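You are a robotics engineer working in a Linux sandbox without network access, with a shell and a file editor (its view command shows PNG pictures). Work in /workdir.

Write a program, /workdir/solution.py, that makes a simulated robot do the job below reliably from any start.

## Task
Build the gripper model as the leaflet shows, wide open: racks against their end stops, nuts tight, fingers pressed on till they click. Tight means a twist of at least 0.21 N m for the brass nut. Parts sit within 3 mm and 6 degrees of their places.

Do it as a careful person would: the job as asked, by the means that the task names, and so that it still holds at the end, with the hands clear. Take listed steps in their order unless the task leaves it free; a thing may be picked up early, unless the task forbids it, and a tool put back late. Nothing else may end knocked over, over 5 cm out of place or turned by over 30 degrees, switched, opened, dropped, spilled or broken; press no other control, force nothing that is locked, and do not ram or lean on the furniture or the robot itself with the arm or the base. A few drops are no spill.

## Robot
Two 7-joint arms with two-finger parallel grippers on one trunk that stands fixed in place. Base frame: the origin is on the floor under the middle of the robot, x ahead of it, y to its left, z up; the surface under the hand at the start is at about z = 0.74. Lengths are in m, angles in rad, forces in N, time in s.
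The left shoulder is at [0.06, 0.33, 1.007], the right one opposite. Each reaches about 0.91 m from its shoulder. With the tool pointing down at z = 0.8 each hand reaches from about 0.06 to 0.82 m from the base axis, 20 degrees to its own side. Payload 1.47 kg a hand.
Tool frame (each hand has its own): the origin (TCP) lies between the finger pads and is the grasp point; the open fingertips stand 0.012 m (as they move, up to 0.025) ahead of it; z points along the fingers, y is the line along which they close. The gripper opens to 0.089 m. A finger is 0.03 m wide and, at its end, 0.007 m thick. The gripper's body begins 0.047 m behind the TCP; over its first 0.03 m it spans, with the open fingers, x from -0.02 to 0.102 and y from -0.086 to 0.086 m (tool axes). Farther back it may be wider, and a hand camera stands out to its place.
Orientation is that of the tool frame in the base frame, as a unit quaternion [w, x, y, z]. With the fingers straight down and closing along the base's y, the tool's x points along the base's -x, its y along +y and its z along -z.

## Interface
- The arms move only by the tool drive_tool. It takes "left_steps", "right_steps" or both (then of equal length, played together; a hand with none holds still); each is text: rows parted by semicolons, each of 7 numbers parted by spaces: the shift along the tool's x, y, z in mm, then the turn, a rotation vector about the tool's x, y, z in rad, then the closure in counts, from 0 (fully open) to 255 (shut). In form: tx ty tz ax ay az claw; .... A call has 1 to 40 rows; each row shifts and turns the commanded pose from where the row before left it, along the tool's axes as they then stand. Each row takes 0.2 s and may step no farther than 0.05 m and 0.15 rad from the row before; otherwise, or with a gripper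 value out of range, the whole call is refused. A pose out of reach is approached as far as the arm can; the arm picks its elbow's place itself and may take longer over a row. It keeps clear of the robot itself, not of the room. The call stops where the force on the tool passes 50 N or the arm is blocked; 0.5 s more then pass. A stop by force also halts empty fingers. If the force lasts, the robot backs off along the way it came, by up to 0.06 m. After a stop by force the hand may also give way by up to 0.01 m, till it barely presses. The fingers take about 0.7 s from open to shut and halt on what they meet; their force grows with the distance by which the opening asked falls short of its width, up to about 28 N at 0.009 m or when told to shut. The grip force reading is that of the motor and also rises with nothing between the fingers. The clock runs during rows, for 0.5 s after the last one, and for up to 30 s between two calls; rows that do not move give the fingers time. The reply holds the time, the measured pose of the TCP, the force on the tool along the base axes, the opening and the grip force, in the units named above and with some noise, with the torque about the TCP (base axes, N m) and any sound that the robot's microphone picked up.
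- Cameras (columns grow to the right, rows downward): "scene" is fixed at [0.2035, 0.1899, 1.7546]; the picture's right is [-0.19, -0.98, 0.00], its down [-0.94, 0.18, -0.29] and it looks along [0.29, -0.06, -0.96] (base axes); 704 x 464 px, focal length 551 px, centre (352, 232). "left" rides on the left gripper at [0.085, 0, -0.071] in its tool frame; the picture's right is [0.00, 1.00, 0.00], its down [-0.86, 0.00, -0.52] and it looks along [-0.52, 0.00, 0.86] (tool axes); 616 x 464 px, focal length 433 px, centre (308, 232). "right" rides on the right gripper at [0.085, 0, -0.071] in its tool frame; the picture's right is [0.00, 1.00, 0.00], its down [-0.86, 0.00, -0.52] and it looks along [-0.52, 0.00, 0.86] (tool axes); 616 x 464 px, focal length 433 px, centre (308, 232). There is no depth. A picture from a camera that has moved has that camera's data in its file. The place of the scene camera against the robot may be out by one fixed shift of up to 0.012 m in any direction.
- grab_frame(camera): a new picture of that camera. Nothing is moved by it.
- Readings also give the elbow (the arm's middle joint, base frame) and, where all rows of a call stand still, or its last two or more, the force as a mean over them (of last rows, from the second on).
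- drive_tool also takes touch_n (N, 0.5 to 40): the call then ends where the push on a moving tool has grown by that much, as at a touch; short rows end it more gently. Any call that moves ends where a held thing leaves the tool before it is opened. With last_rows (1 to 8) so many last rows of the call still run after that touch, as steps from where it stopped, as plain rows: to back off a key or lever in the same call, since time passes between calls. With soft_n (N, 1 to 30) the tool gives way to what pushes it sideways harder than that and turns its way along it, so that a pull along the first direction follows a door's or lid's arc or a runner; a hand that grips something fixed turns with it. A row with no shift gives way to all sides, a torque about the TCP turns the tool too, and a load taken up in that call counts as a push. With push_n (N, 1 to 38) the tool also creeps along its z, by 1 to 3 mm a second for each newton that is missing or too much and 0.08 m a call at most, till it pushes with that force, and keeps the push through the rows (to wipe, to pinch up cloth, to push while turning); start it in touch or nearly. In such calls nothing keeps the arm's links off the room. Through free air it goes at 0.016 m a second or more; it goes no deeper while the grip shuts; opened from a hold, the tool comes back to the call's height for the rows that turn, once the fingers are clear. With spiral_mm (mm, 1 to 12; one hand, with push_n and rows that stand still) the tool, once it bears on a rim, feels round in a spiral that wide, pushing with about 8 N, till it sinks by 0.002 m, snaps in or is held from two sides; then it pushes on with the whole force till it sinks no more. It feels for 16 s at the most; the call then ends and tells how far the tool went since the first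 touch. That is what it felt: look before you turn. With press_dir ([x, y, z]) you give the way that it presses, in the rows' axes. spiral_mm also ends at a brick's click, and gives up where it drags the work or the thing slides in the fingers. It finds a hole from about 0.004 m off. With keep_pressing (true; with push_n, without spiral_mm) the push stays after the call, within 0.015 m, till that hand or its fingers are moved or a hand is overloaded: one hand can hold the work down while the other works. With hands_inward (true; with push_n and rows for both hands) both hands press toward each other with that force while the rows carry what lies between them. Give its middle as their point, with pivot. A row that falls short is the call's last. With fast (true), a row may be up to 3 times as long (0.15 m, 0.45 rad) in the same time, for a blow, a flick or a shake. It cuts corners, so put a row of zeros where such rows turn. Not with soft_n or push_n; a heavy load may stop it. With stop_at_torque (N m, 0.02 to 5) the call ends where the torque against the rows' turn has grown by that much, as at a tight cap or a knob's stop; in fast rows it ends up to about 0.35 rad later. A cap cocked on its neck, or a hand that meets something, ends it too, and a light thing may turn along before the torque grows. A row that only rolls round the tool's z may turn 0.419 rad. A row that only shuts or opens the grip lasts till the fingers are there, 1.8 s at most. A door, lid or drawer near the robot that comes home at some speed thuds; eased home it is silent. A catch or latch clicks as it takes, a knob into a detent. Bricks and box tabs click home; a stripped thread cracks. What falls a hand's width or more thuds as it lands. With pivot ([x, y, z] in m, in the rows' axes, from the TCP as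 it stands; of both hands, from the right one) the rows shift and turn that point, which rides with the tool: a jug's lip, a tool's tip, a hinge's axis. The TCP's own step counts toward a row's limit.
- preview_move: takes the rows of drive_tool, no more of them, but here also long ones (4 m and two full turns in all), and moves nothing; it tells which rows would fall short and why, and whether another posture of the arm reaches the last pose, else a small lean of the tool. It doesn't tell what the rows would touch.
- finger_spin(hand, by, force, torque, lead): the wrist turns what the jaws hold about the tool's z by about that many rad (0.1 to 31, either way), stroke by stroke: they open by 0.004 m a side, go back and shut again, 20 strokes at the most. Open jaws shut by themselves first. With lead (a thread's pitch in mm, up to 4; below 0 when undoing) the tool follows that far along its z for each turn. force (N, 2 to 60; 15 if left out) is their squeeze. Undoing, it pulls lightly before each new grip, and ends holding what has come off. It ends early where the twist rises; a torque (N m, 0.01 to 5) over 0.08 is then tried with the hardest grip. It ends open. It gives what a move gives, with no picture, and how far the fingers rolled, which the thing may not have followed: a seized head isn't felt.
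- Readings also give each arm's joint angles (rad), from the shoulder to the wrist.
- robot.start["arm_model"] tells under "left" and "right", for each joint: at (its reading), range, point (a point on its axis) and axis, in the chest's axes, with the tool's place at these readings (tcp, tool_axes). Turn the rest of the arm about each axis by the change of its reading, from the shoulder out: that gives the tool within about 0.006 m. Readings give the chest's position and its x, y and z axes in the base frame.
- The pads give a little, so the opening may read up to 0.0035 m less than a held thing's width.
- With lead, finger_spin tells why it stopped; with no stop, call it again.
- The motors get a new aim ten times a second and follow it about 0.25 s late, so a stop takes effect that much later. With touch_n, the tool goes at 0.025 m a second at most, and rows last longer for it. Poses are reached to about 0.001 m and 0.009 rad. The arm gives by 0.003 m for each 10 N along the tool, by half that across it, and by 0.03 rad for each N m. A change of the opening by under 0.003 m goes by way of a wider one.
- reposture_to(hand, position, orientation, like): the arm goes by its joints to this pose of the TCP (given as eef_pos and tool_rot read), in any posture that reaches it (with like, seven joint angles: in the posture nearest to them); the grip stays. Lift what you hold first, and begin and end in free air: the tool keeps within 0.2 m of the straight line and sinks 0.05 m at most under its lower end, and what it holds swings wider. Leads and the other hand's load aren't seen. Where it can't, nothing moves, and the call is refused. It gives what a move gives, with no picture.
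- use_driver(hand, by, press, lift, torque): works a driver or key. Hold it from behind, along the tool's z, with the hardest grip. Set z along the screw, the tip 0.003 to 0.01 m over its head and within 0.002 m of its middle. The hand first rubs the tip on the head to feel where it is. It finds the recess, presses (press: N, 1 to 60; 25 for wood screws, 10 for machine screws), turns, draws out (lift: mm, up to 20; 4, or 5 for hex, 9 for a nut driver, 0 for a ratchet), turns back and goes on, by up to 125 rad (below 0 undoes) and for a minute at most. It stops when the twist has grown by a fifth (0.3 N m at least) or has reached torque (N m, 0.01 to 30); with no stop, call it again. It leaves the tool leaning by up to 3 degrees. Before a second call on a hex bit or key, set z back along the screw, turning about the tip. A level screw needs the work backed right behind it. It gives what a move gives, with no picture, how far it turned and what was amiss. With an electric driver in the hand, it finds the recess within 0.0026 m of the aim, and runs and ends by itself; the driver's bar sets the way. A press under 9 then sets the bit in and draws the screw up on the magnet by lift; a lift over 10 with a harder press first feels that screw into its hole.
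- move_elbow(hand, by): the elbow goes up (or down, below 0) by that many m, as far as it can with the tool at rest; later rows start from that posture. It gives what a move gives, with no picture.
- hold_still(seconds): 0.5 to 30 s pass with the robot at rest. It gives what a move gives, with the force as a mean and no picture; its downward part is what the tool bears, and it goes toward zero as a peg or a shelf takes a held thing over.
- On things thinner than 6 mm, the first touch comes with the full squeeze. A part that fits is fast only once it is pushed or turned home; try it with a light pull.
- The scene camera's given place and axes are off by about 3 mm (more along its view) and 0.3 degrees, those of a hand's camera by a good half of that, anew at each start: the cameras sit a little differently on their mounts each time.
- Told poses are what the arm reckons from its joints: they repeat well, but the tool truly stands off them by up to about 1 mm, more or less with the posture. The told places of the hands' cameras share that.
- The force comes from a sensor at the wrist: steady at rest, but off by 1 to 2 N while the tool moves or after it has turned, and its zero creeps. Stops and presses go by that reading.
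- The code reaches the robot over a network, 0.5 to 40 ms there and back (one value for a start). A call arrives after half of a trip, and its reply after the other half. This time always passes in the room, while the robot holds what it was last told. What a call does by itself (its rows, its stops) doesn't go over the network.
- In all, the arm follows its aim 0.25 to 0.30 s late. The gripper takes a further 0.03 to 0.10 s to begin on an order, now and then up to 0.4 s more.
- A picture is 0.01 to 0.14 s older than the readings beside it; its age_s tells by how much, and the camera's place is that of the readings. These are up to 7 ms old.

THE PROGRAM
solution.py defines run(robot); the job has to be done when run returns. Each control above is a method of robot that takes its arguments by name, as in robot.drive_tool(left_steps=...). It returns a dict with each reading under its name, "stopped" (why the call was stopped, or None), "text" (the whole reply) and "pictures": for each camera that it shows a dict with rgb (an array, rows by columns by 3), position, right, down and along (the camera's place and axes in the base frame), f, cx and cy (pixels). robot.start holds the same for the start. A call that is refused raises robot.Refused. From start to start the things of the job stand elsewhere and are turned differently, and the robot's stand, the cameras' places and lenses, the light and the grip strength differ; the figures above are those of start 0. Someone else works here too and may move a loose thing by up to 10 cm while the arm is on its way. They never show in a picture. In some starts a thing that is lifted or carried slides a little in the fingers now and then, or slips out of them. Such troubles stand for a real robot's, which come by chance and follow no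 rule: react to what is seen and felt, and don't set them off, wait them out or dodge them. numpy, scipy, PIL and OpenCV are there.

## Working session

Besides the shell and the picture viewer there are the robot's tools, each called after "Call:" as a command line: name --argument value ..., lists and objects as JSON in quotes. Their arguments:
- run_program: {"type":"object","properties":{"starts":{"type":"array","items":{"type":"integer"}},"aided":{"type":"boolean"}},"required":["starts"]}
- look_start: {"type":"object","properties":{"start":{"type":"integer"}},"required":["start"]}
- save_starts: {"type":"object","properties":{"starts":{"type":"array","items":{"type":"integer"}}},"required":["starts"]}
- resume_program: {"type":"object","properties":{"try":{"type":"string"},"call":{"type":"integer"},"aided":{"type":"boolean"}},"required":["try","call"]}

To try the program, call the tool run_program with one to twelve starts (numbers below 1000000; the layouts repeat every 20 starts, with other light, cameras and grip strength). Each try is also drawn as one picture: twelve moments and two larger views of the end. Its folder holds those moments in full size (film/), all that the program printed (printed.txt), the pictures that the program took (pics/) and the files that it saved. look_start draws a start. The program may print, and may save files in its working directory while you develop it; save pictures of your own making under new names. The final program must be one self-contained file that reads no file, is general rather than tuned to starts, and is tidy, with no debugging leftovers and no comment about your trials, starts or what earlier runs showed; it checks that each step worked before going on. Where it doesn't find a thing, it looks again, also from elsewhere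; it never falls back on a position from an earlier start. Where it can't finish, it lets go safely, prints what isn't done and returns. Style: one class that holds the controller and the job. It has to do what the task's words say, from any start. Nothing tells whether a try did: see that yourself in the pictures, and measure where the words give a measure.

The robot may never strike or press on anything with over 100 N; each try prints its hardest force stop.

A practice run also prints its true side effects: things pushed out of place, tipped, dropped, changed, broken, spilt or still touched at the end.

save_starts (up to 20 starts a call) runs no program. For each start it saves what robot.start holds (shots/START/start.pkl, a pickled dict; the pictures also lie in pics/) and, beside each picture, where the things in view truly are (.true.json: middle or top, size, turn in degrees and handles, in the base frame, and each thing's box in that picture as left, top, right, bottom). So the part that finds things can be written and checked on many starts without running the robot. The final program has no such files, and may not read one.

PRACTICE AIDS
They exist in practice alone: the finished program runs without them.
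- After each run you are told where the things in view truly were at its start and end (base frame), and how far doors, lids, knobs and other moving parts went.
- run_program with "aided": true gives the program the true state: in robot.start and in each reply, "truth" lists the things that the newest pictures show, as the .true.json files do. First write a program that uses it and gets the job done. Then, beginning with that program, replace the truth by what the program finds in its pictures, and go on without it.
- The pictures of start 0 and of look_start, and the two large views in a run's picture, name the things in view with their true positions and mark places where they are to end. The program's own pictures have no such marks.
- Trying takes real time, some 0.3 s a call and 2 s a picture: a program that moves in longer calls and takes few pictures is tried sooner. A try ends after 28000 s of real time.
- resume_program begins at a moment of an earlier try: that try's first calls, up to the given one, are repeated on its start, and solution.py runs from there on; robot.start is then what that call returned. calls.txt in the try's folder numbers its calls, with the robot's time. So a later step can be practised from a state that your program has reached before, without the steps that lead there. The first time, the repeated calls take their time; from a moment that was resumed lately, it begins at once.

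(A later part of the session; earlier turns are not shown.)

```bash
cd /workdir && cat src/70_handle.py
```

```text
    # ------------------------------------------------------------------ handling

    def pick(self, plan):
        """Takes a part, after a last look at it from just above."""
        hand, part, grip = plan.hand, plan.part, plan.grip
        self.set_opening(hand, grip.width + plan.play)
        self.travel(hand, plan.tool @ self.pose((0, 0, -45)))
        if not self.still_there(part, self.look(hand)):
            raise RuntimeError(f"the {part.kind} has moved")
        tool = part.pose @ grip.pose @ self.pose((0, -self.jaw_offset(hand), 0))
        if self.feel(hand, tool, 5, pace=5) and self.offset(self.tool[hand], tool)[0] > 2.5:
            raise RuntimeError(f"the fingers met something on their way to the {part.kind}")
        self.set_opening(hand, 0)
        self.say("gripped", round(self.width(hand), 1), "of", grip.width, "off", (np.linalg.inv(tool) @ self.tool[hand])[:3, 3], self.force(hand))  # dbg
        if not -2.5 < self.width(hand) - grip.width < 1.6:
            self.let_go(hand, grip.width + plan.play)
            raise RuntimeError(f"the fingers did not close well on the {part.kind}")
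        missed = np.linalg.inv(tool) @ self.tool[hand]
        self.loose = [other for other in self.loose if other is not part]
        self.held = Record(hand=hand, part=part, width=grip.width, planned=grip.pose,
                           pose=grip.pose @ self.pose((missed[0, 3], -self.jaw_offset(hand), missed[2, 3])))
        self.lift(20)

    def lift(self, height):
        """Raises the held part, or lets it go if it is fast to something heavier."""
        held = self.held
        start = self.tool[held.hand]
        self.move(held.hand, self.raised(start, 5), pace=5)
        self.say("lift", self.force(held.hand))  # dbg
        if self.force(held.hand)[2] < -4.5:
            self.move(held.hand, start, pace=2)
            self.let_go(held.hand, held.width + RELEASE)
            raise RuntimeError(f"the {held.part.kind} is stuck")
        self.move(held.hand, self.raised(start, height), pace=10)

    def jaw_offset(self, hand):
        """Where along the tool's y the camera has seen the middle of the jaws."""
        return np.median(self.jaw_offsets[hand] or [0])

    def holds(self):
        return self.width(self.held.hand) > self.held.width - 3

    def let_go(self, hand, opening):
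        """Opens the fingers and draws them back."""
        self.set_opening(hand, opening)
        self.held = None
        self.move(hand, self.tool[hand] @ self.pose((0, 0, -35)), pace=8)

    def look_past(self):
        """Takes a view with the hand that holds a part, and finds how the part sits in the fingers now."""
        held = self.held
        if not self.holds():
            raise RuntimeError(f"the {held.part.kind} slipped out")
        view, model = self.look(held.hand), self.models[held.part.kind]
        tool = view.tool
        guess = tool @ np.linalg.inv(held.pose)
        pose, score = self.fit(model, guess, [view], (1.5, 1, 0.04, 0.05, 0.1, 0.3), tool, reaches=(6, 4, 3, 2, 2))
        slid, better = self.fit(model, guess, [view], (5, 1, 5, 0.05, 8, 0.3), tool, reaches=(16, 12, 8, 6, 4, 3, 2, 2))
        self.say("hold", (pose - guess)[:3, 3] @ tool[:3, :3], round(score, 2), "free", (slid - guess)[:3, 3] @ tool[:3, :3], np.degrees(self.rotvec(slid @ np.linalg.inv(guess))) @ tool[:3, :3], round(better, 2))  # dbg
        if better > score + 0.15 and np.abs(self.apply(slid, model.corners) - self.apply(pose, model.corners)).max() > 2.8:
            pose = slid
        held.pose = np.linalg.inv(pose) @ tool
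        if held.part.kind != "pad" and score > 0.45:
            self.jaw_offsets[held.hand].append((np.linalg.inv(held.pose) @ held.planned)[1, 3])
        view.fingers += self.placed(model.planes, pose)
        return view

    def set_down(self, pose):
        """Leaves the held part standing at a pose on the board."""
        held = self.held
        hand = held.hand
        self.travel(hand, self.raised(pose @ held.pose, 22))
        self.look_past()
        self.move(hand, self.raised(pose @ held.pose, 7), pace=10)
        self.feel(hand, self.raised(pose @ held.pose, -4), 2.5, pace=1.2)
        self.say("set down", (self.tool[hand] - pose @ held.pose)[:3, 3], self.force(hand))  # dbg
        held.part.pose = pose
        self.loose.insert(0, held.part)
        self.let_go(hand, held.width + 14)

    def hover(self, step, symmetry, heights):
        """Brings the held part just over its seat by sight and returns the tool's pose at the seat."""
        held, views = self.held, []
        hand, rise = held.hand, step.entry - step.seat[2, 3]

        def over(height):
            return self.housing @ self.raised(step.seat @ symmetry, rise + height) @ held.pose

        for height in heights:
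            if height > 20:
                self.travel(hand, over(height))
            else:
                self.move(hand, over(height), pace=15)
            views.append(self.look_past())
            if not self.track_housing(views):
                raise RuntimeError("the housing is not where it was")
            if step.carrier:
                seat, score = self.measure(step.carrier, views)
                if score > 0.35:
                    step.carrier.seat = seat
                step.seat = step.carrier.seat @ np.linalg.inv(step.carrier.place) @ step.place
        for height in (6, 3):
            self.say("hover", (self.tool[hand] - over(height))[:3, 3])  # dbg
            self.move(hand, over(height), pace=3)
        self.say("hover", (self.tool[hand] - over(3))[:3, 3])  # dbg
        return over(-rise)

    def above(self, hand, goal):
        return self.tool[hand][2, 3] - goal[2, 3]

    def sink(self, hand, goal, force):
        """Lowers the tool toward a pose, and a little beyond, until it meets a force; tells what height is left."""
        start = self.raised(goal, self.above(hand, goal) - 1)
        self.drive(hand, self.path(hand, [start, self.raised(goal, -2 - 0.35 * force)], 2.5), touch_n=force)
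        self.say("sink", force, (self.tool[hand] - goal)[:3, 3], self.force(hand), self.reading[hand + "_torque"], self.sounds())  # dbg
        return self.above(hand, goal)

    def here(self, hand, goal):
        """A goal moved sideways to where the tool is."""
        return self.raised(self.tool[hand], -self.above(hand, goal))

    def insert(self, step, symmetry):
        """Lowers the held part onto its seat, looking again and then feeling for the way where it catches."""
        hand, rise = self.held.hand, step.entry - step.seat[2, 3]
        for attempt in range(3):
            goal = self.hover(step, symmetry, (9,) if attempt else (36, 9))
            left = self.sink(hand, goal, 4 if step.kind == "nut" else 8)
            if step.kind == "nut":
                if left < rise + 3:
                    return goal
            elif left > SEATED and (attempt or left < rise - 3):
                stop = self.stay(hand, 3, push_n=9, spiral_mm=1.5 + attempt)
                self.say("spiral", (self.tool[hand] - goal)[:3, 3], stop)  # dbg
                left = self.sink(hand, self.here(hand, goal), 8)
            if not self.holds():
                raise RuntimeError(f"the {step.kind} slipped out")
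            if left < SEATED:
                return self.here(hand, goal)
            self.move(hand, self.raised(self.here(hand, goal), rise + 4), pace=4)
        raise RuntimeError(f"the {step.kind} does not go onto its seat")

    def screw_on(self, hand, goal):
        """Spins a nut that stands on its stud down and tightens it; one that does not run down is undone again."""
        held, self.held = self.held, None
        for _ in range(4):
            stop = self.take(self.robot.finger_spin(hand=hand, by=31, lead=PITCH, torque=TIGHT))
            self.say("spin", (self.tool[hand] - goal)[:3, 3], self.force(hand), self.sounds())  # dbg
            tight = "torque asked for" in str(stop)
            if tight or self.above(hand, goal) < -3:
                break
        if tight and self.above(hand, goal) < 4.5:
            return
        for _ in range(3):
            self.take(self.robot.finger_spin(hand=hand, by=-31, lead=-PITCH, force=40))
            self.say("undo", (self.tool[hand] - goal)[:3, 3], self.width(hand), self.sounds())  # dbg
            if self.width(hand) < held.width + 1.6:
                self.held = held
                break
        else:
            self.let_go(hand, held.width + RELEASE)
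        raise RuntimeError("the nut did not run down its stud")

    def click_on(self, hand, goal):
        """Presses a finger down until it is heard to click."""
        for force in (24, 32, 38):
            if not self.clicked:
                self.sink(hand, goal, force)
        if not self.clicked:
            raise RuntimeError("the finger did not click")

    def push_to_stop(self, hand, step):
        """Slides the rack under the held part outward against its end stop."""
        outward = -(self.housing @ step.seat)[:3, 0]
        start = self.tool[hand]
        self.feel(hand, self.pose(3.5 * outward + 0.6 * UP) @ start, 3, pace=0.7)
        self.say("pushed", (self.tool[hand] - start)[:3, 3] @ outward, self.force(hand) @ outward, self.sounds())  # dbg

    def sounds(self):  # dbg
        return [line[:300] for line in self.reading["text"].split("\n") if not line.startswith(("left", "right", "chest", "time_s")) and "as was asked" not in line]  # dbg
```

Call:
run_program --starts '[68,60,61,67,78]' --aided true

```text
start 68: the program ran to its end; ended at 1097 s after 530 calls; force stops 0; side effects: none; picture: runs/017_start68/film.png
truly, at the start (base frame, m): gripper housing middle [0.475, 0.15, 0.791], turned -90.0 degrees; thrust ring middle [0.344, 0.124, 0.751], turned 90.0 degrees; pinion middle [0.377, -0.09, 0.76], turned 88.0 degrees; cover plate middle [0.62, 0.078, 0.756], turned -125.0 degrees; guide bar middle [0.665, 0.319, 0.748], turned 92.0 degrees; gear rack middle [0.597, 0.369, 0.77], turned -57.0 degrees; finger pad middle [0.378, 0.26, 0.763], turned -50.0 degrees; guide bar middle [0.646, -0.147, 0.76], turned 157.0 degrees; gear rack middle [0.538, -0.06, 0.77], turned 87.0 degrees; finger pad middle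 [0.637, 0.233, 0.763], turned 148.0 degrees; brass nut middle [0.356, 0.416, 0.759], turned 63.0 degrees; gripper finger middle [0.456, 0.389, 0.777], turned -52.0 degrees; brass nut middle [0.353, -0.189, 0.747], turned 157.0 degrees; gripper finger middle [0.493, -0.153, 0.777], turned 152.0 degrees; yellow plug middle [0.577, 0.527, 0.746], turned -11.0 degrees; yellow plug middle [0.612, 0.527, 0.746], turned -42.0 degrees
truly, at the end (base frame, m): gripper housing middle [0.475, 0.15, 0.791], turned -90.0 degrees; pinion middle [0.475, 0.151, 0.814], turned 60.0 degrees; cover plate middle [0.475, 0.15, 0.818], turned -91.0 degrees; guide bar middle [0.519, 0.15, 0.806], turned 90.0 degrees; gear rack middle [0.464, 0.164, 0.816], turned -91.0 degrees; finger pad middle [0.476, 0.124, 0.869], turned 90.0 degrees; guide bar middle [0.431, 0.151, 0.806], turned -90.0 degrees; gear rack middle [0.487, 0.139, 0.816], turned 90.0 degrees; finger pad middle [0.476, 0.178, 0.869], turned -90.0 degrees; brass nut middle [0.432, 0.151, 0.83], turned -122.0 degrees; gripper finger middle [0.475, 0.11, 0.849], turned 90.0 degrees; brass nut middle [0.518, 0.15, 0.83], turned 56.0 degrees; gripper finger middle [0.476, 0.193, 0.849], turned -91.0 degrees; yellow plug middle [0.577, 0.527, 0.746], turned -11.0 degrees; yellow plug middle [0.612, 0.527, 0.746], turned -42.0 degrees
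inspect left pad 0.67 0.61 [637.72 232.87 751.55] yaw 148.5 tilt 0.0
[1029] slot [1.03 1.01 1.   0.8 ] 4 True [ 0. -1. -0.  1.]
[1029] direct left [0. 0. 3.] 14 16 lean 0 to [476.15 177.85 857.83] yaw -90.5 tilt 0.0
[1037] pre [0.1 0.2] 0.66
[1041] gripped 14.0 of 14 off [-0.67 -0.43  0.26] [-0.2  0.1  0.1]
[1042] lift [-0.1  0.2 -0.2]
[1048] hold [-1.47 -0.   -0.  ] 0.43 free [-0.8  -0.   -0.99] [-0.   -0.51  0.07] 0.54
[1048] track [-0.25  0.23 -0.2 ] [475.5  149.98 798.05] yaw 89.5 tilt 0.0 0.61
[1048] measure finger [42.35 -0.47 26.05] yaw 179.8 tilt 0.1 0.72
[1049] hold [ 0.33 -0.   -0.02] 0.5 free [ 1.05  0.   -0.67] [-0.    0.1   0.11] 0.57
[1049] track [ 0.08 -0.11  0.05] [475.58 150.09 798.  ] yaw 89.5 tilt 0.1 0.61
[1049] measure finger [42.39 -0.58 26.04] yaw 179.7 tilt 0.0 0.69
[1049] hover [ 0.34 -0.18  2.88]
[1051] hover [ 0.34 -0.38  2.78]
[1052] hover [-0.56  0.62  0.28]
[1054] sink 8 [ 0.93 -0.57 13.98] [0.2 0.  0.3] [0.0, -0.01, 0.0] []
[1056] hold [-0.16 -0.   -0.02] 0.45 free [ 0.7   0.   -0.88] [-0.    0.15  0.06] 0.52
[1056] track [-0.   -0.05  0.26] [475.58 150.13 797.74] yaw 89.6 tilt 0.1 0.6
[1056] measure finger [42.4  -0.61 26.04] yaw 179.7 tilt 0.0 0.75
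[1056] hover [0.11 0.17 3.01]
[1057] hover [ 0.31 -0.43  3.01]
[1058] hover [-0.79 -0.43 -0.19]
[1060] sink 8 [ 1.39  0.38 14.45] [-0.1 -0.1  0.9] [0.04, 0.04, -0.01] []
[1077] spiral [ 1.89  3.18 14.35] None
[1079] sink 8 [ 0.4   0.2  14.35] [-0.1  0.4  0.9] [0.02, 0.0, -0.01] []
[1081] hold [ 0.18 -0.   -0.02] 0.46 free [ 0.94  0.   -0.83] [ 0.   -0.14 -0.  ] 0.53
[1081] track [ 0.21  0.08 -0.4 ] [475.78 150.05 798.14] yaw 89.7 tilt 0.1 0.49
[1081] measure finger [42.45 -0.02 26.04] yaw -179.7 tilt 0.1 0.73
[1081] hover [-0.01 -0.47  2.32]
[1082] hover [-0.01 -0.37  2.82]
[1083] hover [0.29 0.73 0.12]
[1085] sink 8 [-0.14 -0.57 13.16] [-0.6  0.2  0.3] [-0.01, 0.0, 0.02] []
[1088] spiral [-0.14 -1.17 -2.14] stopped in row 3 (left hand): it sank and bears again, or is held from two sides; the commanded pose is now the measured one
[1089] sink 8 [ 0.4  -0.1  -2.04] [-1.7  0.7  6. ] [0.05, 0.1, -0.01] []
[1091] pushed 1.299705888739205 0.09658136923189907 []
[1094] track [-0.34 -0.01  0.87] [475.44 150.05 797.26] yaw 89.5 tilt 0.1 0.48
[1094] measure pad [27.51 -0.95 60.06] yaw -179.5 tilt 0.1 0.57
[1094] track [ 0.06  0.06 -0.11] [475.5  149.99 797.38] yaw 89.5 tilt 0.1 0.5
[1094] measure pad [-26.35  -0.8   60.03] yaw 1.8 tilt 0.0 0.41
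[1094] DONE pad
The gripper model is built.

start 60: the program ran to its end; ended at 1907 s after 850 calls; force stops 0; side effects: none; picture: runs/017_start60/film.png
truly, at the start (base frame, m): gripper housing middle [0.396, 0.054, 0.79], turned 3.0 degrees; thrust ring middle [0.634, 0.168, 0.756], turned -85.0 degrees; pinion middle [0.591, -0.211, 0.76], turned -139.0 degrees; cover plate middle [0.541, 0.149, 0.756], turned -14.0 degrees; guide bar middle [0.315, 0.203, 0.75], turned 96.0 degrees; gear rack middle [0.538, 0.31, 0.77], turned -88.0 degrees; finger pad middle [0.522, 0.436, 0.747], turned 101.0 degrees; guide bar middle [0.564, 0.017, 0.76], turned 173.0 degrees; gear rack middle [0.538, -0.11, 0.77], turned 87.0 degrees; finger pad middle [0.647, -0.133, 0.763], turned -103.0 degrees; brass nut middle [0.351, 0.373, 0.759], turned -122.0 degrees; gripper finger middle [0.469, 0.381, 0.777], turned -148.0 degrees; brass nut middle [0.354, -0.171, 0.759], turned 162.0 degrees; gripper finger middle [0.511, -0.246, 0.765], turned -108.0 degrees; gripper kit board middle [0.5, 0.1, 0.746], turned -90.0 degrees; yellow plug middle [0.577, 0.477, 0.746], turned -11.0 degrees
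truly, at the end (base frame, m): gripper housing middle [0.394, 0.054, 0.79], turned 4.0 degrees; pinion middle [0.394, 0.054, 0.813], turned -116.0 degrees; cover plate middle [0.394, 0.053, 0.817], turned 3.0 degrees; guide bar middle [0.396, 0.011, 0.805], turned -176.0 degrees; gear rack middle [0.406, 0.066, 0.815], turned -176.0 degrees; finger pad middle [0.42, 0.055, 0.868], turned -176.0 degrees; guide bar middle [0.391, 0.097, 0.805], turned -176.0 degrees; gear rack middle [0.382, 0.042, 0.814], turned 3.0 degrees; finger pad middle [0.366, 0.052, 0.867], turned 3.0 degrees; brass nut middle [0.396, 0.011, 0.829], turned 29.0 degrees; gripper finger middle [0.352, 0.051, 0.847], turned 3.0 degrees; brass nut middle [0.39, 0.097, 0.829], turned 60.0 degrees; gripper finger middle [0.436, 0.056, 0.848], turned -176.0 degrees; yellow plug middle [0.577, 0.477, 0.746], turned -11.0 degrees; yellow plug middle [0.612, 0.477, 0.746], turned -42.0 degrees
ilt 0.1 0.62
[1791] DONE pad
[1804] inspect left pad 0.68 0.68 [510.23 435.16 746.41] yaw 9.8 tilt 90.0
[1816] slot [0.95 0.12 0.8  0.8 ] 4 True [-0. -0.  0.  0.]
[1819] regrip left [ 3.03  0.   12.75] 22 16 lean 30 to [439.33 240.28 752.  ] yaw 120.0 tilt 0.0
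[1826] pre [1.1 0.3] 0.6
[1829] gripped 22.4 of 22 off [-1.16 -0.58 -1.25] [-0.4  0.6  1.4]
[1830] lift [-0.2  0.1 -0.3]
[1838] hold [-1.1 -0.1  0. ] 0.22 free [-9.73  0.08  6.02] [ 0.01 -6.13 -0.64] 0.43
[1842] set down [ 0.17  0.32 -3.73] [-0.2  0.  -0.3]
[1854] inspect left pad 0.68 0.72 [437.54 245.73 751.04] yaw 119.6 tilt 0.0
[1866] slot [0.92 1.   1.07 0.8 ] 4 True [-0. -1.  0.  1.]
[1866] direct left [0. 0. 3.] 14 16 lean 0 to [420.84  55.01 857.18] yaw 3.6 tilt 0.9
[1870] pre [0.5 0. ] 0.67
[1873] gripped 14.0 of 14 off [-0.47  0.02  0.37] [0.5 0.1 0. ]
[1874] lift [ 0.3 -0.1 -0.3]
[1880] hold [0.15 0.   0.01] 0.58 free [0.45 0.   0.11] [-0.    2.65  0.08] 0.58
[1880] track [-0.41  0.28  0.79] [393.92  54.04 795.96] yaw 3.8 tilt 0.9 0.58
[1880] measure finger [42.42  0.11 26.04] yaw -179.9 tilt 0.0 0.7
[1882] hold [-0.38 -0.    0.  ] 0.54 free [-0.   -0.   -0.02] [ 0.    2.38 -0.01] 0.52
[1882] track [-0.08  0.05 -0.02] [393.87  54.12 795.98] yaw 3.8 tilt 0.9 0.57
[1882] measure finger [42.4   0.03 26.04] yaw -179.7 tilt 0.0 0.72
[1882] hover [-0.6   0.32  1.83]
[1883] hover [ 0.35 -0.49  3.13]
[1884] hover [0.55 0.71 0.23]
[1886] sink 8 [-0.06 -0.85 14.93] [ 0.3 -0.1  0.5] [0.0, 0.06, 0.0] []
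[1888] hold [0.09 0.   0.  ] 0.51 free [ 0.72  0.   -0.18] [ 0.    2.75 -0.03] 0.53
[1888] track [-0.05  0.    0.09] [393.87  54.16 795.89] yaw 3.8 tilt 1.0 0.55
[1888] measure finger [42.42 -0.09 26.04] yaw -179.7 tilt 0.0 0.73
[1888] hover [0.79 0.13 2.86]
[1889] hover [-0.96  0.22  3.86]
[1890] hover [ 0.24 -0.58  0.36]
[1892] sink 8 [ 0.63  0.07 14.51] [-0.2  0.3  0.8] [0.04, 0.04, 0.01] []
[1897] spiral [-1.47  0.97 -0.79] stopped in row 3 (left hand): it sank and bears again, or is held from two sides; the commanded pose is now the measured one
[1898] sink 8 [ 0.4  -0.4  -0.79] [-0.3  0.6  0.5] [-0.01, -0.01, -0.01] []
[1900] pushed 1.9068759595787286 -1.2118324247113237 []
[1903] track [ 0.14 -0.31  0.34] [394.2   54.05 795.55] yaw 3.7 tilt 0.9 0.53
[1903] measure pad [27.58 -0.34 60.05] yaw -179.2 tilt 0.0 0.64
[1903] track [-0.02  0.08 -0.08] [394.11  54.07 795.63] yaw 3.7 tilt 0.9 0.53
[1903] measure pad [-27.32   0.25  60.06] yaw 0.5 tilt 0.1 0.42
[1903] DONE pad
The gripper model is built.

start 61: the program ran to its end; ended at 2097 s after 1207 calls; force stops 1, the hardest at 51 N; side effects: none; picture: runs/017_start61/film.png
truly, at the start (base frame, m): gripper housing middle [0.485, 0.048, 0.791], turned -81.0 degrees; thrust ring middle [0.39, 0.268, 0.756], turned 4.0 degrees; pinion middle [0.561, -0.279, 0.756], turned 93.0 degrees; cover plate middle [0.271, 0.158, 0.756], turned 28.0 degrees; guide bar middle [0.463, 0.2, 0.76], turned 22.0 degrees; gear rack middle [0.476, 0.313, 0.77], turned -11.0 degrees; finger pad middle [0.367, 0.11, 0.763], turned 151.0 degrees; guide bar middle [0.271, -0.323, 0.76], turned 88.0 degrees; gear rack middle [0.445, -0.245, 0.77], turned -89.0 degrees; finger pad middle [0.272, -0.05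, 0.763], turned -162.0 degrees; brass nut middle [0.293, 0.335, 0.755], turned 3.0 degrees; gripper finger middle [0.377, 0.359, 0.751], turned 172.0 degrees; brass nut middle [0.295, -0.192, 0.759], turned 75.0 degrees; gripper finger middle [0.363, -0.261, 0.777], turned -84.0 degrees; gripper kit board middle [0.4, 0.0, 0.746], turned -90.0 degrees; gripper leaflet middle [0.704, -0.021, 0.873], turned -89.0 degrees
truly, at the end (base frame, m): gripper housing middle [0.485, -0.012, 0.791], turned -63.0 degrees; pinion middle [0.485, -0.012, 0.814], turned -175.0 degrees; cover plate middle [0.486, -0.012, 0.818], turned 118.0 degrees; guide bar middle [0.447, -0.032, 0.806], turned -63.0 degrees; gear rack middle [0.501, -0.016, 0.816], turned 117.0 degrees; finger pad middle [0.497, -0.034, 0.869], turned -62.0 degrees; guide bar middle [0.524, 0.009, 0.806], turned 118.0 degrees; gear rack middle [0.47, -0.009, 0.816], turned -63.0 degrees; finger pad middle [0.431, -0.239, 0.763], turned -40.0 degrees; brass nut middle [0.524, 0.008, 0.83], turned 170.0 degrees; gripper finger middle [0.467, 0.022, 0.849], turned -63.0 degrees; brass nut middle [0.447, -0.032, 0.83], turned -7.0 degrees; gripper finger middle [0.504, -0.047, 0.849], turned 118.0 degrees; yellow plug middle [0.477, 0.377, 0.746], turned -11.0 degrees; yellow lead middle [0.495, 0.494, 0.742]; yellow plug middle [0.512, 0.377, 0.746], turned -42.0 degrees
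.05 -0.02] 0.62
[1992] set down [-0.63  0.1  -0.18] [ 0.2 -0.1 -0.1]
[2004] inspect right pad 0.63 0.73 [ 430.87 -238.79  751.48] yaw 140.1 tilt 0.0
[2014] slot [0.97 0.99 1.13 0.8 ] 4 True [ 0. -1. -0.  1.]
[2014] direct right [0. 0. 3.] 14 16 lean 0 to [499.13 -36.15 858.62] yaw 117.7 tilt 0.2
[2019] pre [0.3 0.2] 0.61
[2022] gripped 14.1 of 14 off [-0.41 -0.14 -0.52] [ 0.1 -0.1  0. ]
[2023] lift [ 0.2 -0.1  0.1]
[2027] hold [-0.97 -0.   -0.01] 0.51 free [-0.48  0.   -0.6 ] [-0.    0.12 -0.01] 0.61
[2027] track [ 0.1  -0.19 -0.08] [485.94 -11.88 798.69] yaw 117.7 tilt 0.2 0.51
[2027] measure finger [-40.49  -0.01  26.04] yaw 0.6 tilt 0.1 0.35
[2028] hold [ 0.08 -0.   -0.01] 0.53 free [ 1.3   0.   -0.88] [-0.    2.08  0.04] 0.52
[2028] track [-0.05 -0.06  0.15] [485.86 -11.85 798.54] yaw 117.8 tilt 0.2 0.5
[2028] measure finger [-40.23   0.03  26.04] yaw 0.7 tilt 0.1 0.46
[2028] hover [ 0.51 -0.93  3.13]
[2030] hover [-0.08  0.27  3.33]
[2031] hover [0.12 0.37 1.23]
[2033] sink 8 [ 0.39 -0.32 20.27] [0.5 0.2 0.3] [0.01, 0.06, 0.0] ['stops so far: 1, the hardest at 51 N']
[2035] hold [-0.13 -0.   -0.01] 0.5 free [ 1.06  0.   -0.99] [ 0.    0.76 -0.02] 0.57
[2035] track [-0.06 -0.01  0.05] [485.81 -11.87 798.5 ] yaw 117.8 tilt 0.2 0.5
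[2035] measure finger [-40.22   0.02  26.04] yaw 0.7 tilt 0.1 0.57
[2035] hover [-0.19 -0.4   1.99]
[2036] hover [0.22 0.5  3.99]
[2037] hover [-0.08 -0.1   1.29]
[2038] sink 8 [ 0.3   0.11 20.33] [0.1 0.4 0.1] [0.0, -0.01, -0.01] ['stops so far: 1, the hardest at 51 N']
[2056] spiral [ 0.2  -1.09 20.03] None
[2057] sink 8 [ 0.9  -0.2  20.23] [-1.2 -0.2  2. ] [0.02, 0.03, 0.0] ['stops so far: 1, the hardest at 51 N']
[2059] hold [ 0.22 -0.   -0.01] 0.56 free [ 0.96  0.   -0.62] [ 0.    0.55 -0.06] 0.58
[2059] track [0.24 0.12 0.17] [486.08 -11.86 798.32] yaw 117.9 tilt 0.2 0.46
[2059] measure finger [-41.95  -0.33  26.05] yaw 1.0 tilt 0.1 0.57
[2059] hover [-0.86  1.59  2.18]
[2060] hover [-0.75  0.2   2.98]
[2061] hover [1.05 0.2  1.58]
[2063] sink 8 [ 0.43 -0.29 20.63] [ 0.6 -0.6  1.1] [0.02, -0.02, -0.01] ['stops so far: 1, the hardest at 51 N']
[2080] spiral [ 1.73  0.51 20.23] None
[2081] sink 8 [ 0.    0.7  20.43] [ 0.1 -0.7  1.4] [0.01, -0.04, 0.0] ['stops so far: 1, the hardest at 51 N']
Stopped: the pad does not go onto its seat. Not fitted: pad, pad.
[2083] lift [-0.3  0.1 -0.3]
[2088] hold [ 0.28 -0.   -0.01] 0.62 free [ 0.55  0.   -0.23] [ 0.    0.18 -0.03] 0.63
[2091] set down [-0.13  0.26 -0.93] [-0.1 -0.1  0.1]

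start 67: the program ran to its end; ended at 914 s after 439 calls; force stops 0; side effects: none; picture: runs/017_start67/film.png
truly, at the start (base frame, m): gripper housing middle [0.475, 0.15, 0.791], turned -90.0 degrees; thrust ring middle [0.32, 0.376, 0.744], turned -128.0 degrees; pinion middle [0.345, 0.167, 0.758], turned -138.0 degrees; cover plate middle [0.615, 0.068, 0.756], turned 3.0 degrees; guide bar middle [0.573, 0.457, 0.76], turned -4.0 degrees; gear rack middle [0.475, 0.479, 0.77], turned 98.0 degrees; finger pad middle [0.498, 0.031, 0.763], turned -152.0 degrees; guide bar middle [0.627, -0.132, 0.76], turned 83.0 degrees; gear rack middle [0.538, -0.06, 0.77], turned 87.0 degrees; finger pad middle [0.487, -0.21, 0.751], turned -17.0 degrees; gripper finger middle [0.454, 0.377, 0.777], turned -29.0 degrees; brass nut middle [0.337, -0.128, 0.75], turned -20.0 degrees; gripper finger middle [0.45, -0.139, 0.777], turned -26.0 degrees; gripper kit board middle [0.5, 0.15, 0.746], turned -90.0 degrees; gripper leaflet middle [0.792, 0.135, 0.873], turned -95.0 degrees; green t-shirt middle [0.69, -0.393, 0.765], its own corners (two of the hem, then the upper outer ends) [[0.728, -0.407, 0.742], [0.687, -0.358, 0.779], [0.668, -0.286, 0.758], [0.742, -0.498, 0.741]], the middle of its top edge [0.571, -0.34, 0.745], 23% lying open
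truly, at the end (base frame, m): gripper housing middle [0.475, 0.15, 0.791], turned -90.0 degrees; pinion middle [0.475, 0.151, 0.814], turned -120.0 degrees; cover plate middle [0.476, 0.15, 0.818], turned -90.0 degrees; guide bar middle [0.519, 0.15, 0.806], turned -90.0 degrees; gear rack middle [0.487, 0.138, 0.816], turned 90.0 degrees; finger pad middle [0.476, 0.124, 0.869], turned -90.0 degrees; guide bar middle [0.431, 0.151, 0.806], turned 90.0 degrees; gear rack middle [0.463, 0.164, 0.816], turned -90.0 degrees; finger pad middle [0.475, 0.178, 0.869], turned 90.0 degrees; brass nut middle [0.519, 0.151, 0.83], turned -96.0 degrees; gripper finger middle [0.475, 0.193, 0.849], turned -90.0 degrees; brass nut middle [0.432, 0.15, 0.83], turned -64.0 degrees; gripper finger middle [0.476, 0.109, 0.849], turned 90.0 degrees; yellow plug middle [0.577, 0.527, 0.746], turned -11.0 degrees; yellow plug middle [0.612, 0.527, 0.746], turned -42.0 degrees
    0.  ] 0.56 free [-0.6   0.    0.11] [-0.    0.18 -0.01] 0.56
[841] track [-0.02  0.    0.03] [475.07 150.17 798.17] yaw 90.0 tilt 0.3 0.63
[841] measure finger [-42.44   0.51  26.05] yaw 0.3 tilt 0.1 0.72
[841] hover [-0.4   0.28  3.11]
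[843] hover [-0.38  0.18  2.01]
[844] hover [ 0.62 -0.22  0.51]
[846] sink 8 [ 0.21  0.6  13.61] [-0.1  0.1  0. ] [0.01, -0.02, 0.0] []
[848] hold [0.33 0.   0.01] 0.54 free [-0.05  0.    0.47] [ 0.    0.18 -0.07] 0.58
[848] track [-0.1  -0.18  0.38] [474.96 150.36 797.79] yaw 90.1 tilt 0.3 0.54
[848] measure finger [-41.93   0.11  26.05] yaw 0.1 tilt 0.1 0.73
[848] hover [-0.39 -0.06  4.44]
[849] hover [ 0.12 -0.36  2.94]
[850] hover [ 0.22 -0.36 -0.06]
[853] sink 8 [-0.08  0.67 -0.73] [-1.5 -1.7  6.2] [-0.04, 0.06, 0.01] []
[855] pushed 0.4003977256585776 0.5002346763616697 []
[857] track [-0.1   0.04 -0.13] [474.86 150.31 797.92] yaw 90.1 tilt 0.4 0.54
[857] measure pad [-26.37  -0.65  60.07] yaw 0.4 tilt 0.1 0.5
[857] DONE pad
[868] inspect right pad 0.66 0.67 [ 483.95 -220.48  750.98] yaw 163.2 tilt 90.0
[882] slot [1.06 1.01 1.05 0.8 ] 4 True [-0. -1.  0.  1.]
[882] direct right [0. 0. 3.] 14 16 lean 0 to [475.38 178.03 857.86] yaw -89.9 tilt 0.4
[886] pre [0.2 0.5] 0.64
[889] gripped 14.5 of 14 off [ 0.05 -0.32 -0.06] [ 0.1  0.1 -0.1]
[890] lift [ 0.  -0.1 -0.1]
[896] SHORT (np.float64(3.070379733351046), np.float64(0.4270594279836345)) [475.8  178.15 937.88] yaw -179.9 tilt 179.6 [0.719, 0.71, 0.278, 1.14, -0.187, 1.316, -2.169] []
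[897] hold [-0.3   0.    0.01] 0.54 free [-0.63  0.    0.33] [ 0.    0.3  -0.16] 0.57
[897] track [-0.05 -0.1  -0.31] [474.92 150.21 798.22] yaw 90.1 tilt 0.3 0.57
[897] measure finger [42.32  0.31 26.01] yaw 179.4 tilt 0.0 0.67
[898] hold [ 0.04 -0.    0.01] 0.55 free [-0.14  0.    0.21] [ 0.    0.09 -0.02] 0.55
[898] track [0.07 0.02 0.09] [474.85 150.23 798.14] yaw 90.1 tilt 0.2 0.56
[898] measure finger [42.4   0.28 26.02] yaw 179.5 tilt 0.0 0.69
[898] hover [0.36 0.24 2.41]
[900] hover [-0.13  0.34  3.01]
[901] hover [-0.43 -0.76  0.41]
[904] sink 8 [ 0.85  0.45 -0.89] [-1.3 -2.   5.6] [-0.04, -0.01, 0.01] []
[905] pushed 0.2992927822100451 -0.7039647155941993 []
[908] track [0.07 0.11 0.24] [474.78 150.34 797.9 ] yaw 90.2 tilt 0.2 0.56
[908] measure pad [27.64  0.86 60.03] yaw 179.7 tilt 0.0 0.64
[908] track [-0.08  0.01 -0.14] [474.86 150.35 798.04] yaw 90.2 tilt 0.2 0.57
[908] measure pad [-26.3    0.21  60.07] yaw -0.6 tilt 0.1 0.47
[908] DONE pad
The gripper model is built.

start 78: the program ran to its end; ended at 1334 s after 708 calls; force stops 0; side effects: none; picture: runs/017_start78/film.png
truly, at the start (base frame, m): gripper housing middle [0.483, -0.011, 0.791], turned 175.0 degrees; thrust ring middle [0.357, 0.238, 0.744], turned -41.0 degrees; pinion middle [0.392, 0.122, 0.757], turned 153.0 degrees; cover plate middle [0.678, 0.02, 0.756], turned 160.0 degrees; guide bar middle [0.727, 0.279, 0.75], turned -88.0 degrees; gear rack middle [0.588, 0.26, 0.77], turned -88.0 degrees; finger pad middle [0.547, 0.351, 0.763], turned -168.0 degrees; guide bar middle [0.648, -0.278, 0.759], turned -94.0 degrees; gear rack middle [0.609, -0.159, 0.77], turned 36.0 degrees; finger pad middle [0.383, -0.145, 0.751], turned -88.0 degrees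; brass nut middle [0.389, 0.332, 0.75], turned 117.0 degrees; gripper finger middle [0.511, 0.311, 0.777], turned -95.0 degrees; brass nut middle [0.374, -0.264, 0.747], turned 40.0 degrees; gripper finger middle [0.517, -0.218, 0.777], turned -122.0 degrees; gripper kit board middle [0.55, 0.05, 0.746], turned -90.0 degrees
truly, at the end (base frame, m): gripper housing middle [0.483, -0.011, 0.791], turned 174.0 degrees; pinion middle [0.483, -0.011, 0.814], turned 174.0 degrees; cover plate middle [0.483, -0.011, 0.818], turned 174.0 degrees; guide bar middle [0.488, 0.032, 0.806], turned -6.0 degrees; gear rack middle [0.497, 0.0, 0.816], turned 174.0 degrees; finger pad middle [0.51, -0.013, 0.869], turned 174.0 degrees; guide bar middle [0.478, -0.055, 0.806], turned 174.0 degrees; gear rack middle [0.469, -0.02, 0.816], turned -6.0 degrees; brass nut middle [0.487, 0.032, 0.83], turned -100.0 degrees; gripper finger middle [0.525, -0.015, 0.849], turned 175.0 degrees; brass nut middle [0.478, -0.054, 0.83], turned -42.0 degrees; gripper finger middle [0.441, -0.006, 0.849], turned -6.0 degrees
]
[1222] pushed 0.018656664964897807 -0.4266584767068123 []
[1225] track [ 0.09  0.1  -0.29] [482.87 -10.52 797.76] yaw 174.3 tilt 0.0 0.52
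[1225] measure pad [-27.76   0.42  60.02] yaw -0.4 tilt 0.0 0.73
[1225] DONE pad
[1240] inspect right pad 0.66 0.73 [ 393.93 -144.96  751.24] yaw -87.3 tilt 90.0
[1245] slot [0.24 1.01 0.8  0.8 ] 3 True [-0. -1.  0.  1.]
[1248] regrip right [ 0.    3.03 12.75] 14 16 lean 30 to [ 459.09 -210.54  752.  ] yaw 140.0 tilt 0.0
[1256] pre [0.5 1.1] 0.62
[1260] gripped 13.9 of 14 off [-0.06 -0.12  0.21] [ 0.   0.2 -0.2]
[1260] lift [-0.2  0.  -0.3]
[1268] hold [-0.78 -0.47  0.01] 0.65 free [-5.38 -0.11  3.7 ] [ 0.   -6.68 -0.12] 0.59
[1272] set down [ 0.37 -0.15 -0.41] [-0.2 -0.5  0.7]
[1285] inspect right pad 0.73 0.74 [ 459.5  -210.25  752.29] yaw 141.1 tilt 0.0
[1298] slot [1.05 0.99 1.08 0.8 ] 4 True [-0. -1.  0.  1.]
[1298] direct right [0. 0. 3.] 14 16 lean 0 to [455.45  -7.52 857.77] yaw 174.3 tilt 0.0
[1303] pre [0.1 0.1] 0.7
[1306] gripped 13.9 of 14 off [ 0.18 -0.14  0.17] [ 0.   0.  -0.1]
[1307] lift [-0.2  0.4 -0.3]
[1311] hold [-0.26 -0.    0.01] 0.42 free [-1.04  0.    1.32] [-0.    2.16  0.  ] 0.61
[1311] track [-0.47  0.72 -0.03] [483.54 -11.05 797.79] yaw 174.5 tilt 0.1 0.56
[1311] measure finger [40.49  0.16 26.03] yaw 179.7 tilt 0.0 0.72
[1313] hold [-0.41 -0.    0.02] 0.53 free [-0.7   0.    0.68] [-0.    2.21  0.01] 0.59
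[1313] track [-0.03 -0.21 -0.15] [483.32 -11.06 797.94] yaw 174.4 tilt 0.1 0.56
[1313] measure finger [40.44  0.28 26.04] yaw 180.0 tilt 0.0 0.68
[1313] hover [-0.08 -1.14  2.29]
[1314] hover [0.22 0.37 3.69]
[1315] hover [ 0.52 -0.83  0.09]
[1317] sink 8 [-0.07  1.2  14.39] [ 0.3 -0.4 -0.5] [0.06, 0.05, 0.0] []
[1319] hold [ 0.14 -0.    0.01] 0.38 free [-0.24  0.    1.05] [ 0.    2.3  -0.02] 0.62
[1319] track [-0.11 -0.11  0.47] [483.2  -11.16 797.47] yaw 174.4 tilt 0.1 0.52
[1319] measure finger [40.82 -0.94 26.04] yaw 179.7 tilt 0.0 0.74
[1319] hover [ 0.15 -1.37  3.61]
[1321] hover [-0.05 -0.37  3.11]
[1322] hover [ 0.55  0.73 -0.69]
[1325] sink 8 [-0.05 -0.13  0.27] [ 0.2 -0.1  0.5] [0.04, -0.01, 0.01] []
[1326] pushed 2.318567775061466 -0.8164051768882006 []
[1329] track [-0.09  0.08 -0.13] [483.27 -11.26 797.6 ] yaw 174.4 tilt 0.1 0.56
[1329] measure pad [28.03 -0.76 60.04] yaw 179.9 tilt 0.0 0.64
[1329] track [ 0.02 -0.06 -0.04] [483.22 -11.23 797.64] yaw 174.4 tilt 0.1 0.58
[1329] measure pad [-27.55  -0.17  60.02] yaw 0.9 tilt 0.0 0.51
[1329] DONE pad
The gripper model is built.
```

```bash
cd /workdir && for s in 68 60 61 67 78; do echo "== $s"; grep -n -E "Trying|Stopped|SHORT|DONE|regrip|undo|could not" runs/017_start$s/printed.txt | cut -c1-190; done
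```

```text
== 68
7:[142] SHORT (np.float64(587.2136241123698), np.float64(100.71338212426194)) [344.39 123.22 844.54] yaw -120.0 tilt 172.0 [-0.25, 1.316, -0.342, 0.333, 0.456, 1.44, 2.075] []
31:[200] DONE ring
45:[236] SHORT (np.float64(4.426808212087033), np.float64(0.04342201294169819)) [474.07 149.46 865.5 ] yaw 44.5 tilt 179.9 [0.283, 0.852, 0.862, 1.384, -0.66, 1.203, 0.431] []
48:[237] DONE pinion
64:[276] DONE bar
90:[349] DONE bar
107:[387] DONE rack
124:[427] DONE rack
140:[460] DONE cover
144:Trying again: the nut has moved.
147:[519] SHORT (np.float64(3.471310991541944), np.float64(0.4579748347543869)) [ 300. -470. 1060.] yaw 30.0 tilt 180.0 [-2.143, 1.288, 2.423, 2.269, -0.75, 1.958, -0.108] []
166:[694] DONE nut
184:[859] DONE nut
203:[901] DONE finger
222:[946] DONE finger
251:[1011] DONE pad
291:[1094] DONE pad
== 60
9:[150] SHORT (np.float64(3.7054014627297174), np.float64(0.3741297310537749)) [ 300. -470. 1060.] yaw 30.0 tilt 180.0 [-2.576, 1.014, 2.499, 2.344, -0.539, 1.682, -0.403] []
27:[193] DONE ring
43:[230] DONE pinion
59:[260] DONE bar
61:[279] regrip left [-1.25 -2.17  8.  ] 16 16 lean 30 to [420.31 227.25 807.1 ] yaw -150.0 tilt 90.0
65:Trying again: the left hand was stopped in row 3 (left hand): the held thing left the tool; the commanded pose is now the measured one.
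73:[396] regrip left [-1.25 -2.17  8.  ] 16 16 lean 30 to [420.31 227.25 807.1 ] yaw -150.0 tilt 90.0
80:[431] regrip left [ 2.47  0.   10.47] 20 16 lean 45 to [424.33 220.28 752.  ] yaw 120.0 tilt 0.0
103:[503] DONE bar
122:[562] DONE rack
141:[622] DONE rack
159:[659] DONE cover
176:[901] undo [-2.    1.18  9.15] 44.4 ['fingers rolled: -15.9', 'strokes: 7']
177:[976] undo [-2.    0.88 11.95] 44.4 ['fingers rolled: -15.708', 'strokes: 6']
178:[1008] undo [-2.3   1.38 18.65] 28.8 ['fingers rolled: -6.283', 'strokes: 3', 'stopped: it has come off its thread and is still held']
179:Trying again: the nut did not run down its stud.
186:[1075] SHORT (np.float64(3.893074409081579), np.float64(0.3906815297238051)) [425.03 239.44 781.84] yaw -55.3 tilt 174.7 [1.484, 0.262, -1.182, 2.515, 0.33, 0.621, -0.941] []
195:Trying again: the housing is not where it was.
219:[1214] undo [1.34 1.08 4.58] 0.0 ['fingers rolled: 0.0', 'strokes: 0', 'stopped: the jaws are shut, and hold nothing']
220:Trying again: the nut did not run down its stud.
242:[1433] DONE nut
244:[1450] regrip left [ 1.33 -4.96 -0.89] 29 16 lean 36 to [433.99 234.94 766.59] yaw 135.0 tilt 90.0
251:[1485] regrip left [ 1.34 -4.99 13.95] 29 16 lean 30 to [424.33 240.28 752.  ] yaw 20.0 tilt 0.0
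274:[1666] DONE nut
293:[1704] DONE finger
312:[1748] DONE finger
332:[1791] DONE pad
335:[1819] regrip left [ 3.03  0.   12.75] 22 16 lean 30 to [439.33 240.28 752.  ] yaw 120.0 tilt 0.0
371:[1903] DONE pad
== 61
25:[185] DONE ring
27:[203] regrip right [11.25 -3.01  7.83] 40.4 16 lean 8 to [ 370.98 -119.66  752.  ] yaw 80.0 tilt 0.0
48:[258] DONE pinion
64:[300] DONE bar
66:[320] regrip right [-0.5   0.    7.13] 20 16 lean 18 to [ 370.98 -119.66  752.  ] yaw 140.0 tilt 0.0
89:[381] DONE bar
106:[425] DONE rack
123:[465] DONE rack
141:[516] DONE cover
159:[680] DONE nut
161:[697] regrip left [-7.08 -1.9  12.7 ] 29 16 lean 30 to [429.24 240.62 752.  ] yaw 120.0 tilt 0.0
184:[884] DONE nut
203:[926] DONE finger
205:[945] regrip left [-0.   -3.87 12.7 ] 42 16 lean 30 to [429.24 240.62 752.  ] yaw 40.0 tilt 0.0
229:[1008] DONE finger
260:Trying again: the pad is not in its place.
298:Trying again: the pad does not go onto its seat.
307:[1309] regrip left [ 0.    3.03 12.75] 14 16 lean 30 to [429.34 220.62 752.  ] yaw 40.0 tilt 0.0
314:[1351] SHORT (np.float64(3.18417655286773), np.float64(0.24687250195248686)) [460.68 204.53 852.76] yaw -20.0 tilt 172.0 [1.075, 0.894, -0.344, 1.082, 0.412, 1.276, 1.061] []
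316:[1357] regrip right [ 0.    3.03 12.75] 14 16 lean 30 to [ 431.47 -219.37  752.  ] yaw 140.0 tilt 0.0
317:[1363] SHORT (np.float64(90.0056144198077), np.float64(1.9678107685916377)) [405.02 249.44 826.98] yaw 131.0 tilt 150.0 [1.292, 1.127, -0.346, 0.52, -0.164, 1.717, -1.155] []
321:[1371] SHORT (np.float64(479.30672012748477), np.float64(114.21525581781219)) [ 414.9 -239.3  800. ] yaw 50.0 tilt 120.0 [1.251, 1.265, -0.44, 0.372, -0.066, 1.733, -1.203] []
322:Trying again: the right hand was stopped in row 10 (right hand): the force on the tool passed its limit at 51 N (the readings are from after the stop); the commanded pose is now the meas
331:[1438] regrip right [-0.   -3.03 12.75] 14 16 lean 30 to [ 431.56 -239.37  752.  ] yaw -40.0 tilt 0.0
371:Trying again: the pad does not go onto its seat.
411:Trying again: the pad does not go onto its seat.
451:Trying again: the pad does not go onto its seat.
491:Trying again: the pad does not go onto its seat.
531:Stopped: the pad does not go onto its seat. Not fitted: pad, pad.
== 67
24:[165] DONE ring
40:[200] DONE pinion
56:[236] DONE bar
72:[276] DONE bar
89:[310] DONE rack
106:[352] DONE rack
120:[385] SHORT (np.float64(4.5158967348789485), np.float64(1.8312332813158382e-17)) [474.26 150.03 874.4 ] yaw -0.2 tilt 179.7 [0.464, 0.721, 0.559, 1.403, -0.401, 1.127, 1.086] []
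123:[386] DONE cover
141:[549] DONE nut
159:[716] DONE nut
178:[758] DONE finger
179:[764] SHORT (np.float64(3.114482300479502), np.float64(0.22984805905450897)) [ 300. -470. 1060.] yaw 30.0 tilt 180.0 [-0.19, -0.717, -0.227, 2.36, -0.152, 1.492, -0.873] []
198:[799] DONE finger
225:[857] DONE pad
232:[896] SHORT (np.float64(3.070379733351046), np.float64(0.4270594279836345)) [475.8  178.15 937.88] yaw -179.9 tilt 179.6 [0.719, 0.71, 0.278, 1.14, -0.187, 1.316, -2.169] []
248:[908] DONE pad
== 78
31:[168] DONE ring
47:[201] DONE pinion
63:[243] DONE bar
65:[263] regrip left [1.75 3.03 8.  ] 16 9 lean 30 to [453.09 214.63 807.1 ] yaw -130.0 tilt 90.0
67:Trying again: the fingers met something on their way to the bar.
72:[351] regrip left [1.75 3.03 8.  ] 16 9 lean 30 to [453.09 214.63 807.1 ] yaw -130.0 tilt 90.0
74:Trying again: the fingers met something on their way to the bar.
81:[453] regrip left [1.75 3.03 8.  ] 16 9 lean 30 to [453.09 214.63 807.1 ] yaw -130.0 tilt 90.0
83:Trying again: the fingers met something on their way to the bar.
87:[518] regrip left [1.75 3.03 8.  ] 16 9 lean 30 to [453.09 214.63 807.1 ] yaw -130.0 tilt 90.0
94:[554] regrip left [ 2.47  0.   10.47] 20 16 lean 45 to [459.26 209.46 752.  ] yaw 120.0 tilt 0.0
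115:[610] DONE bar
132:[647] DONE rack
149:[684] DONE rack
167:[722] DONE cover
186:[896] DONE nut
189:[921] SHORT (np.float64(3.543625470943382), np.float64(0.19855452750834318)) [362.11 332.62 814.46] yaw 163.1 tilt 157.1 [1.197, 1.026, 0.086, 0.988, -0.52, 1.058, -1.388] []
205:[1068] DONE nut
224:[1108] DONE finger
243:[1152] DONE finger
272:[1225] DONE pad
275:[1248] regrip right [ 0.    3.03 12.75] 14 16 lean 30 to [ 459.09 -210.54  752.  ] yaw 140.0 tilt 0.0
309:[1329] DONE pad
```

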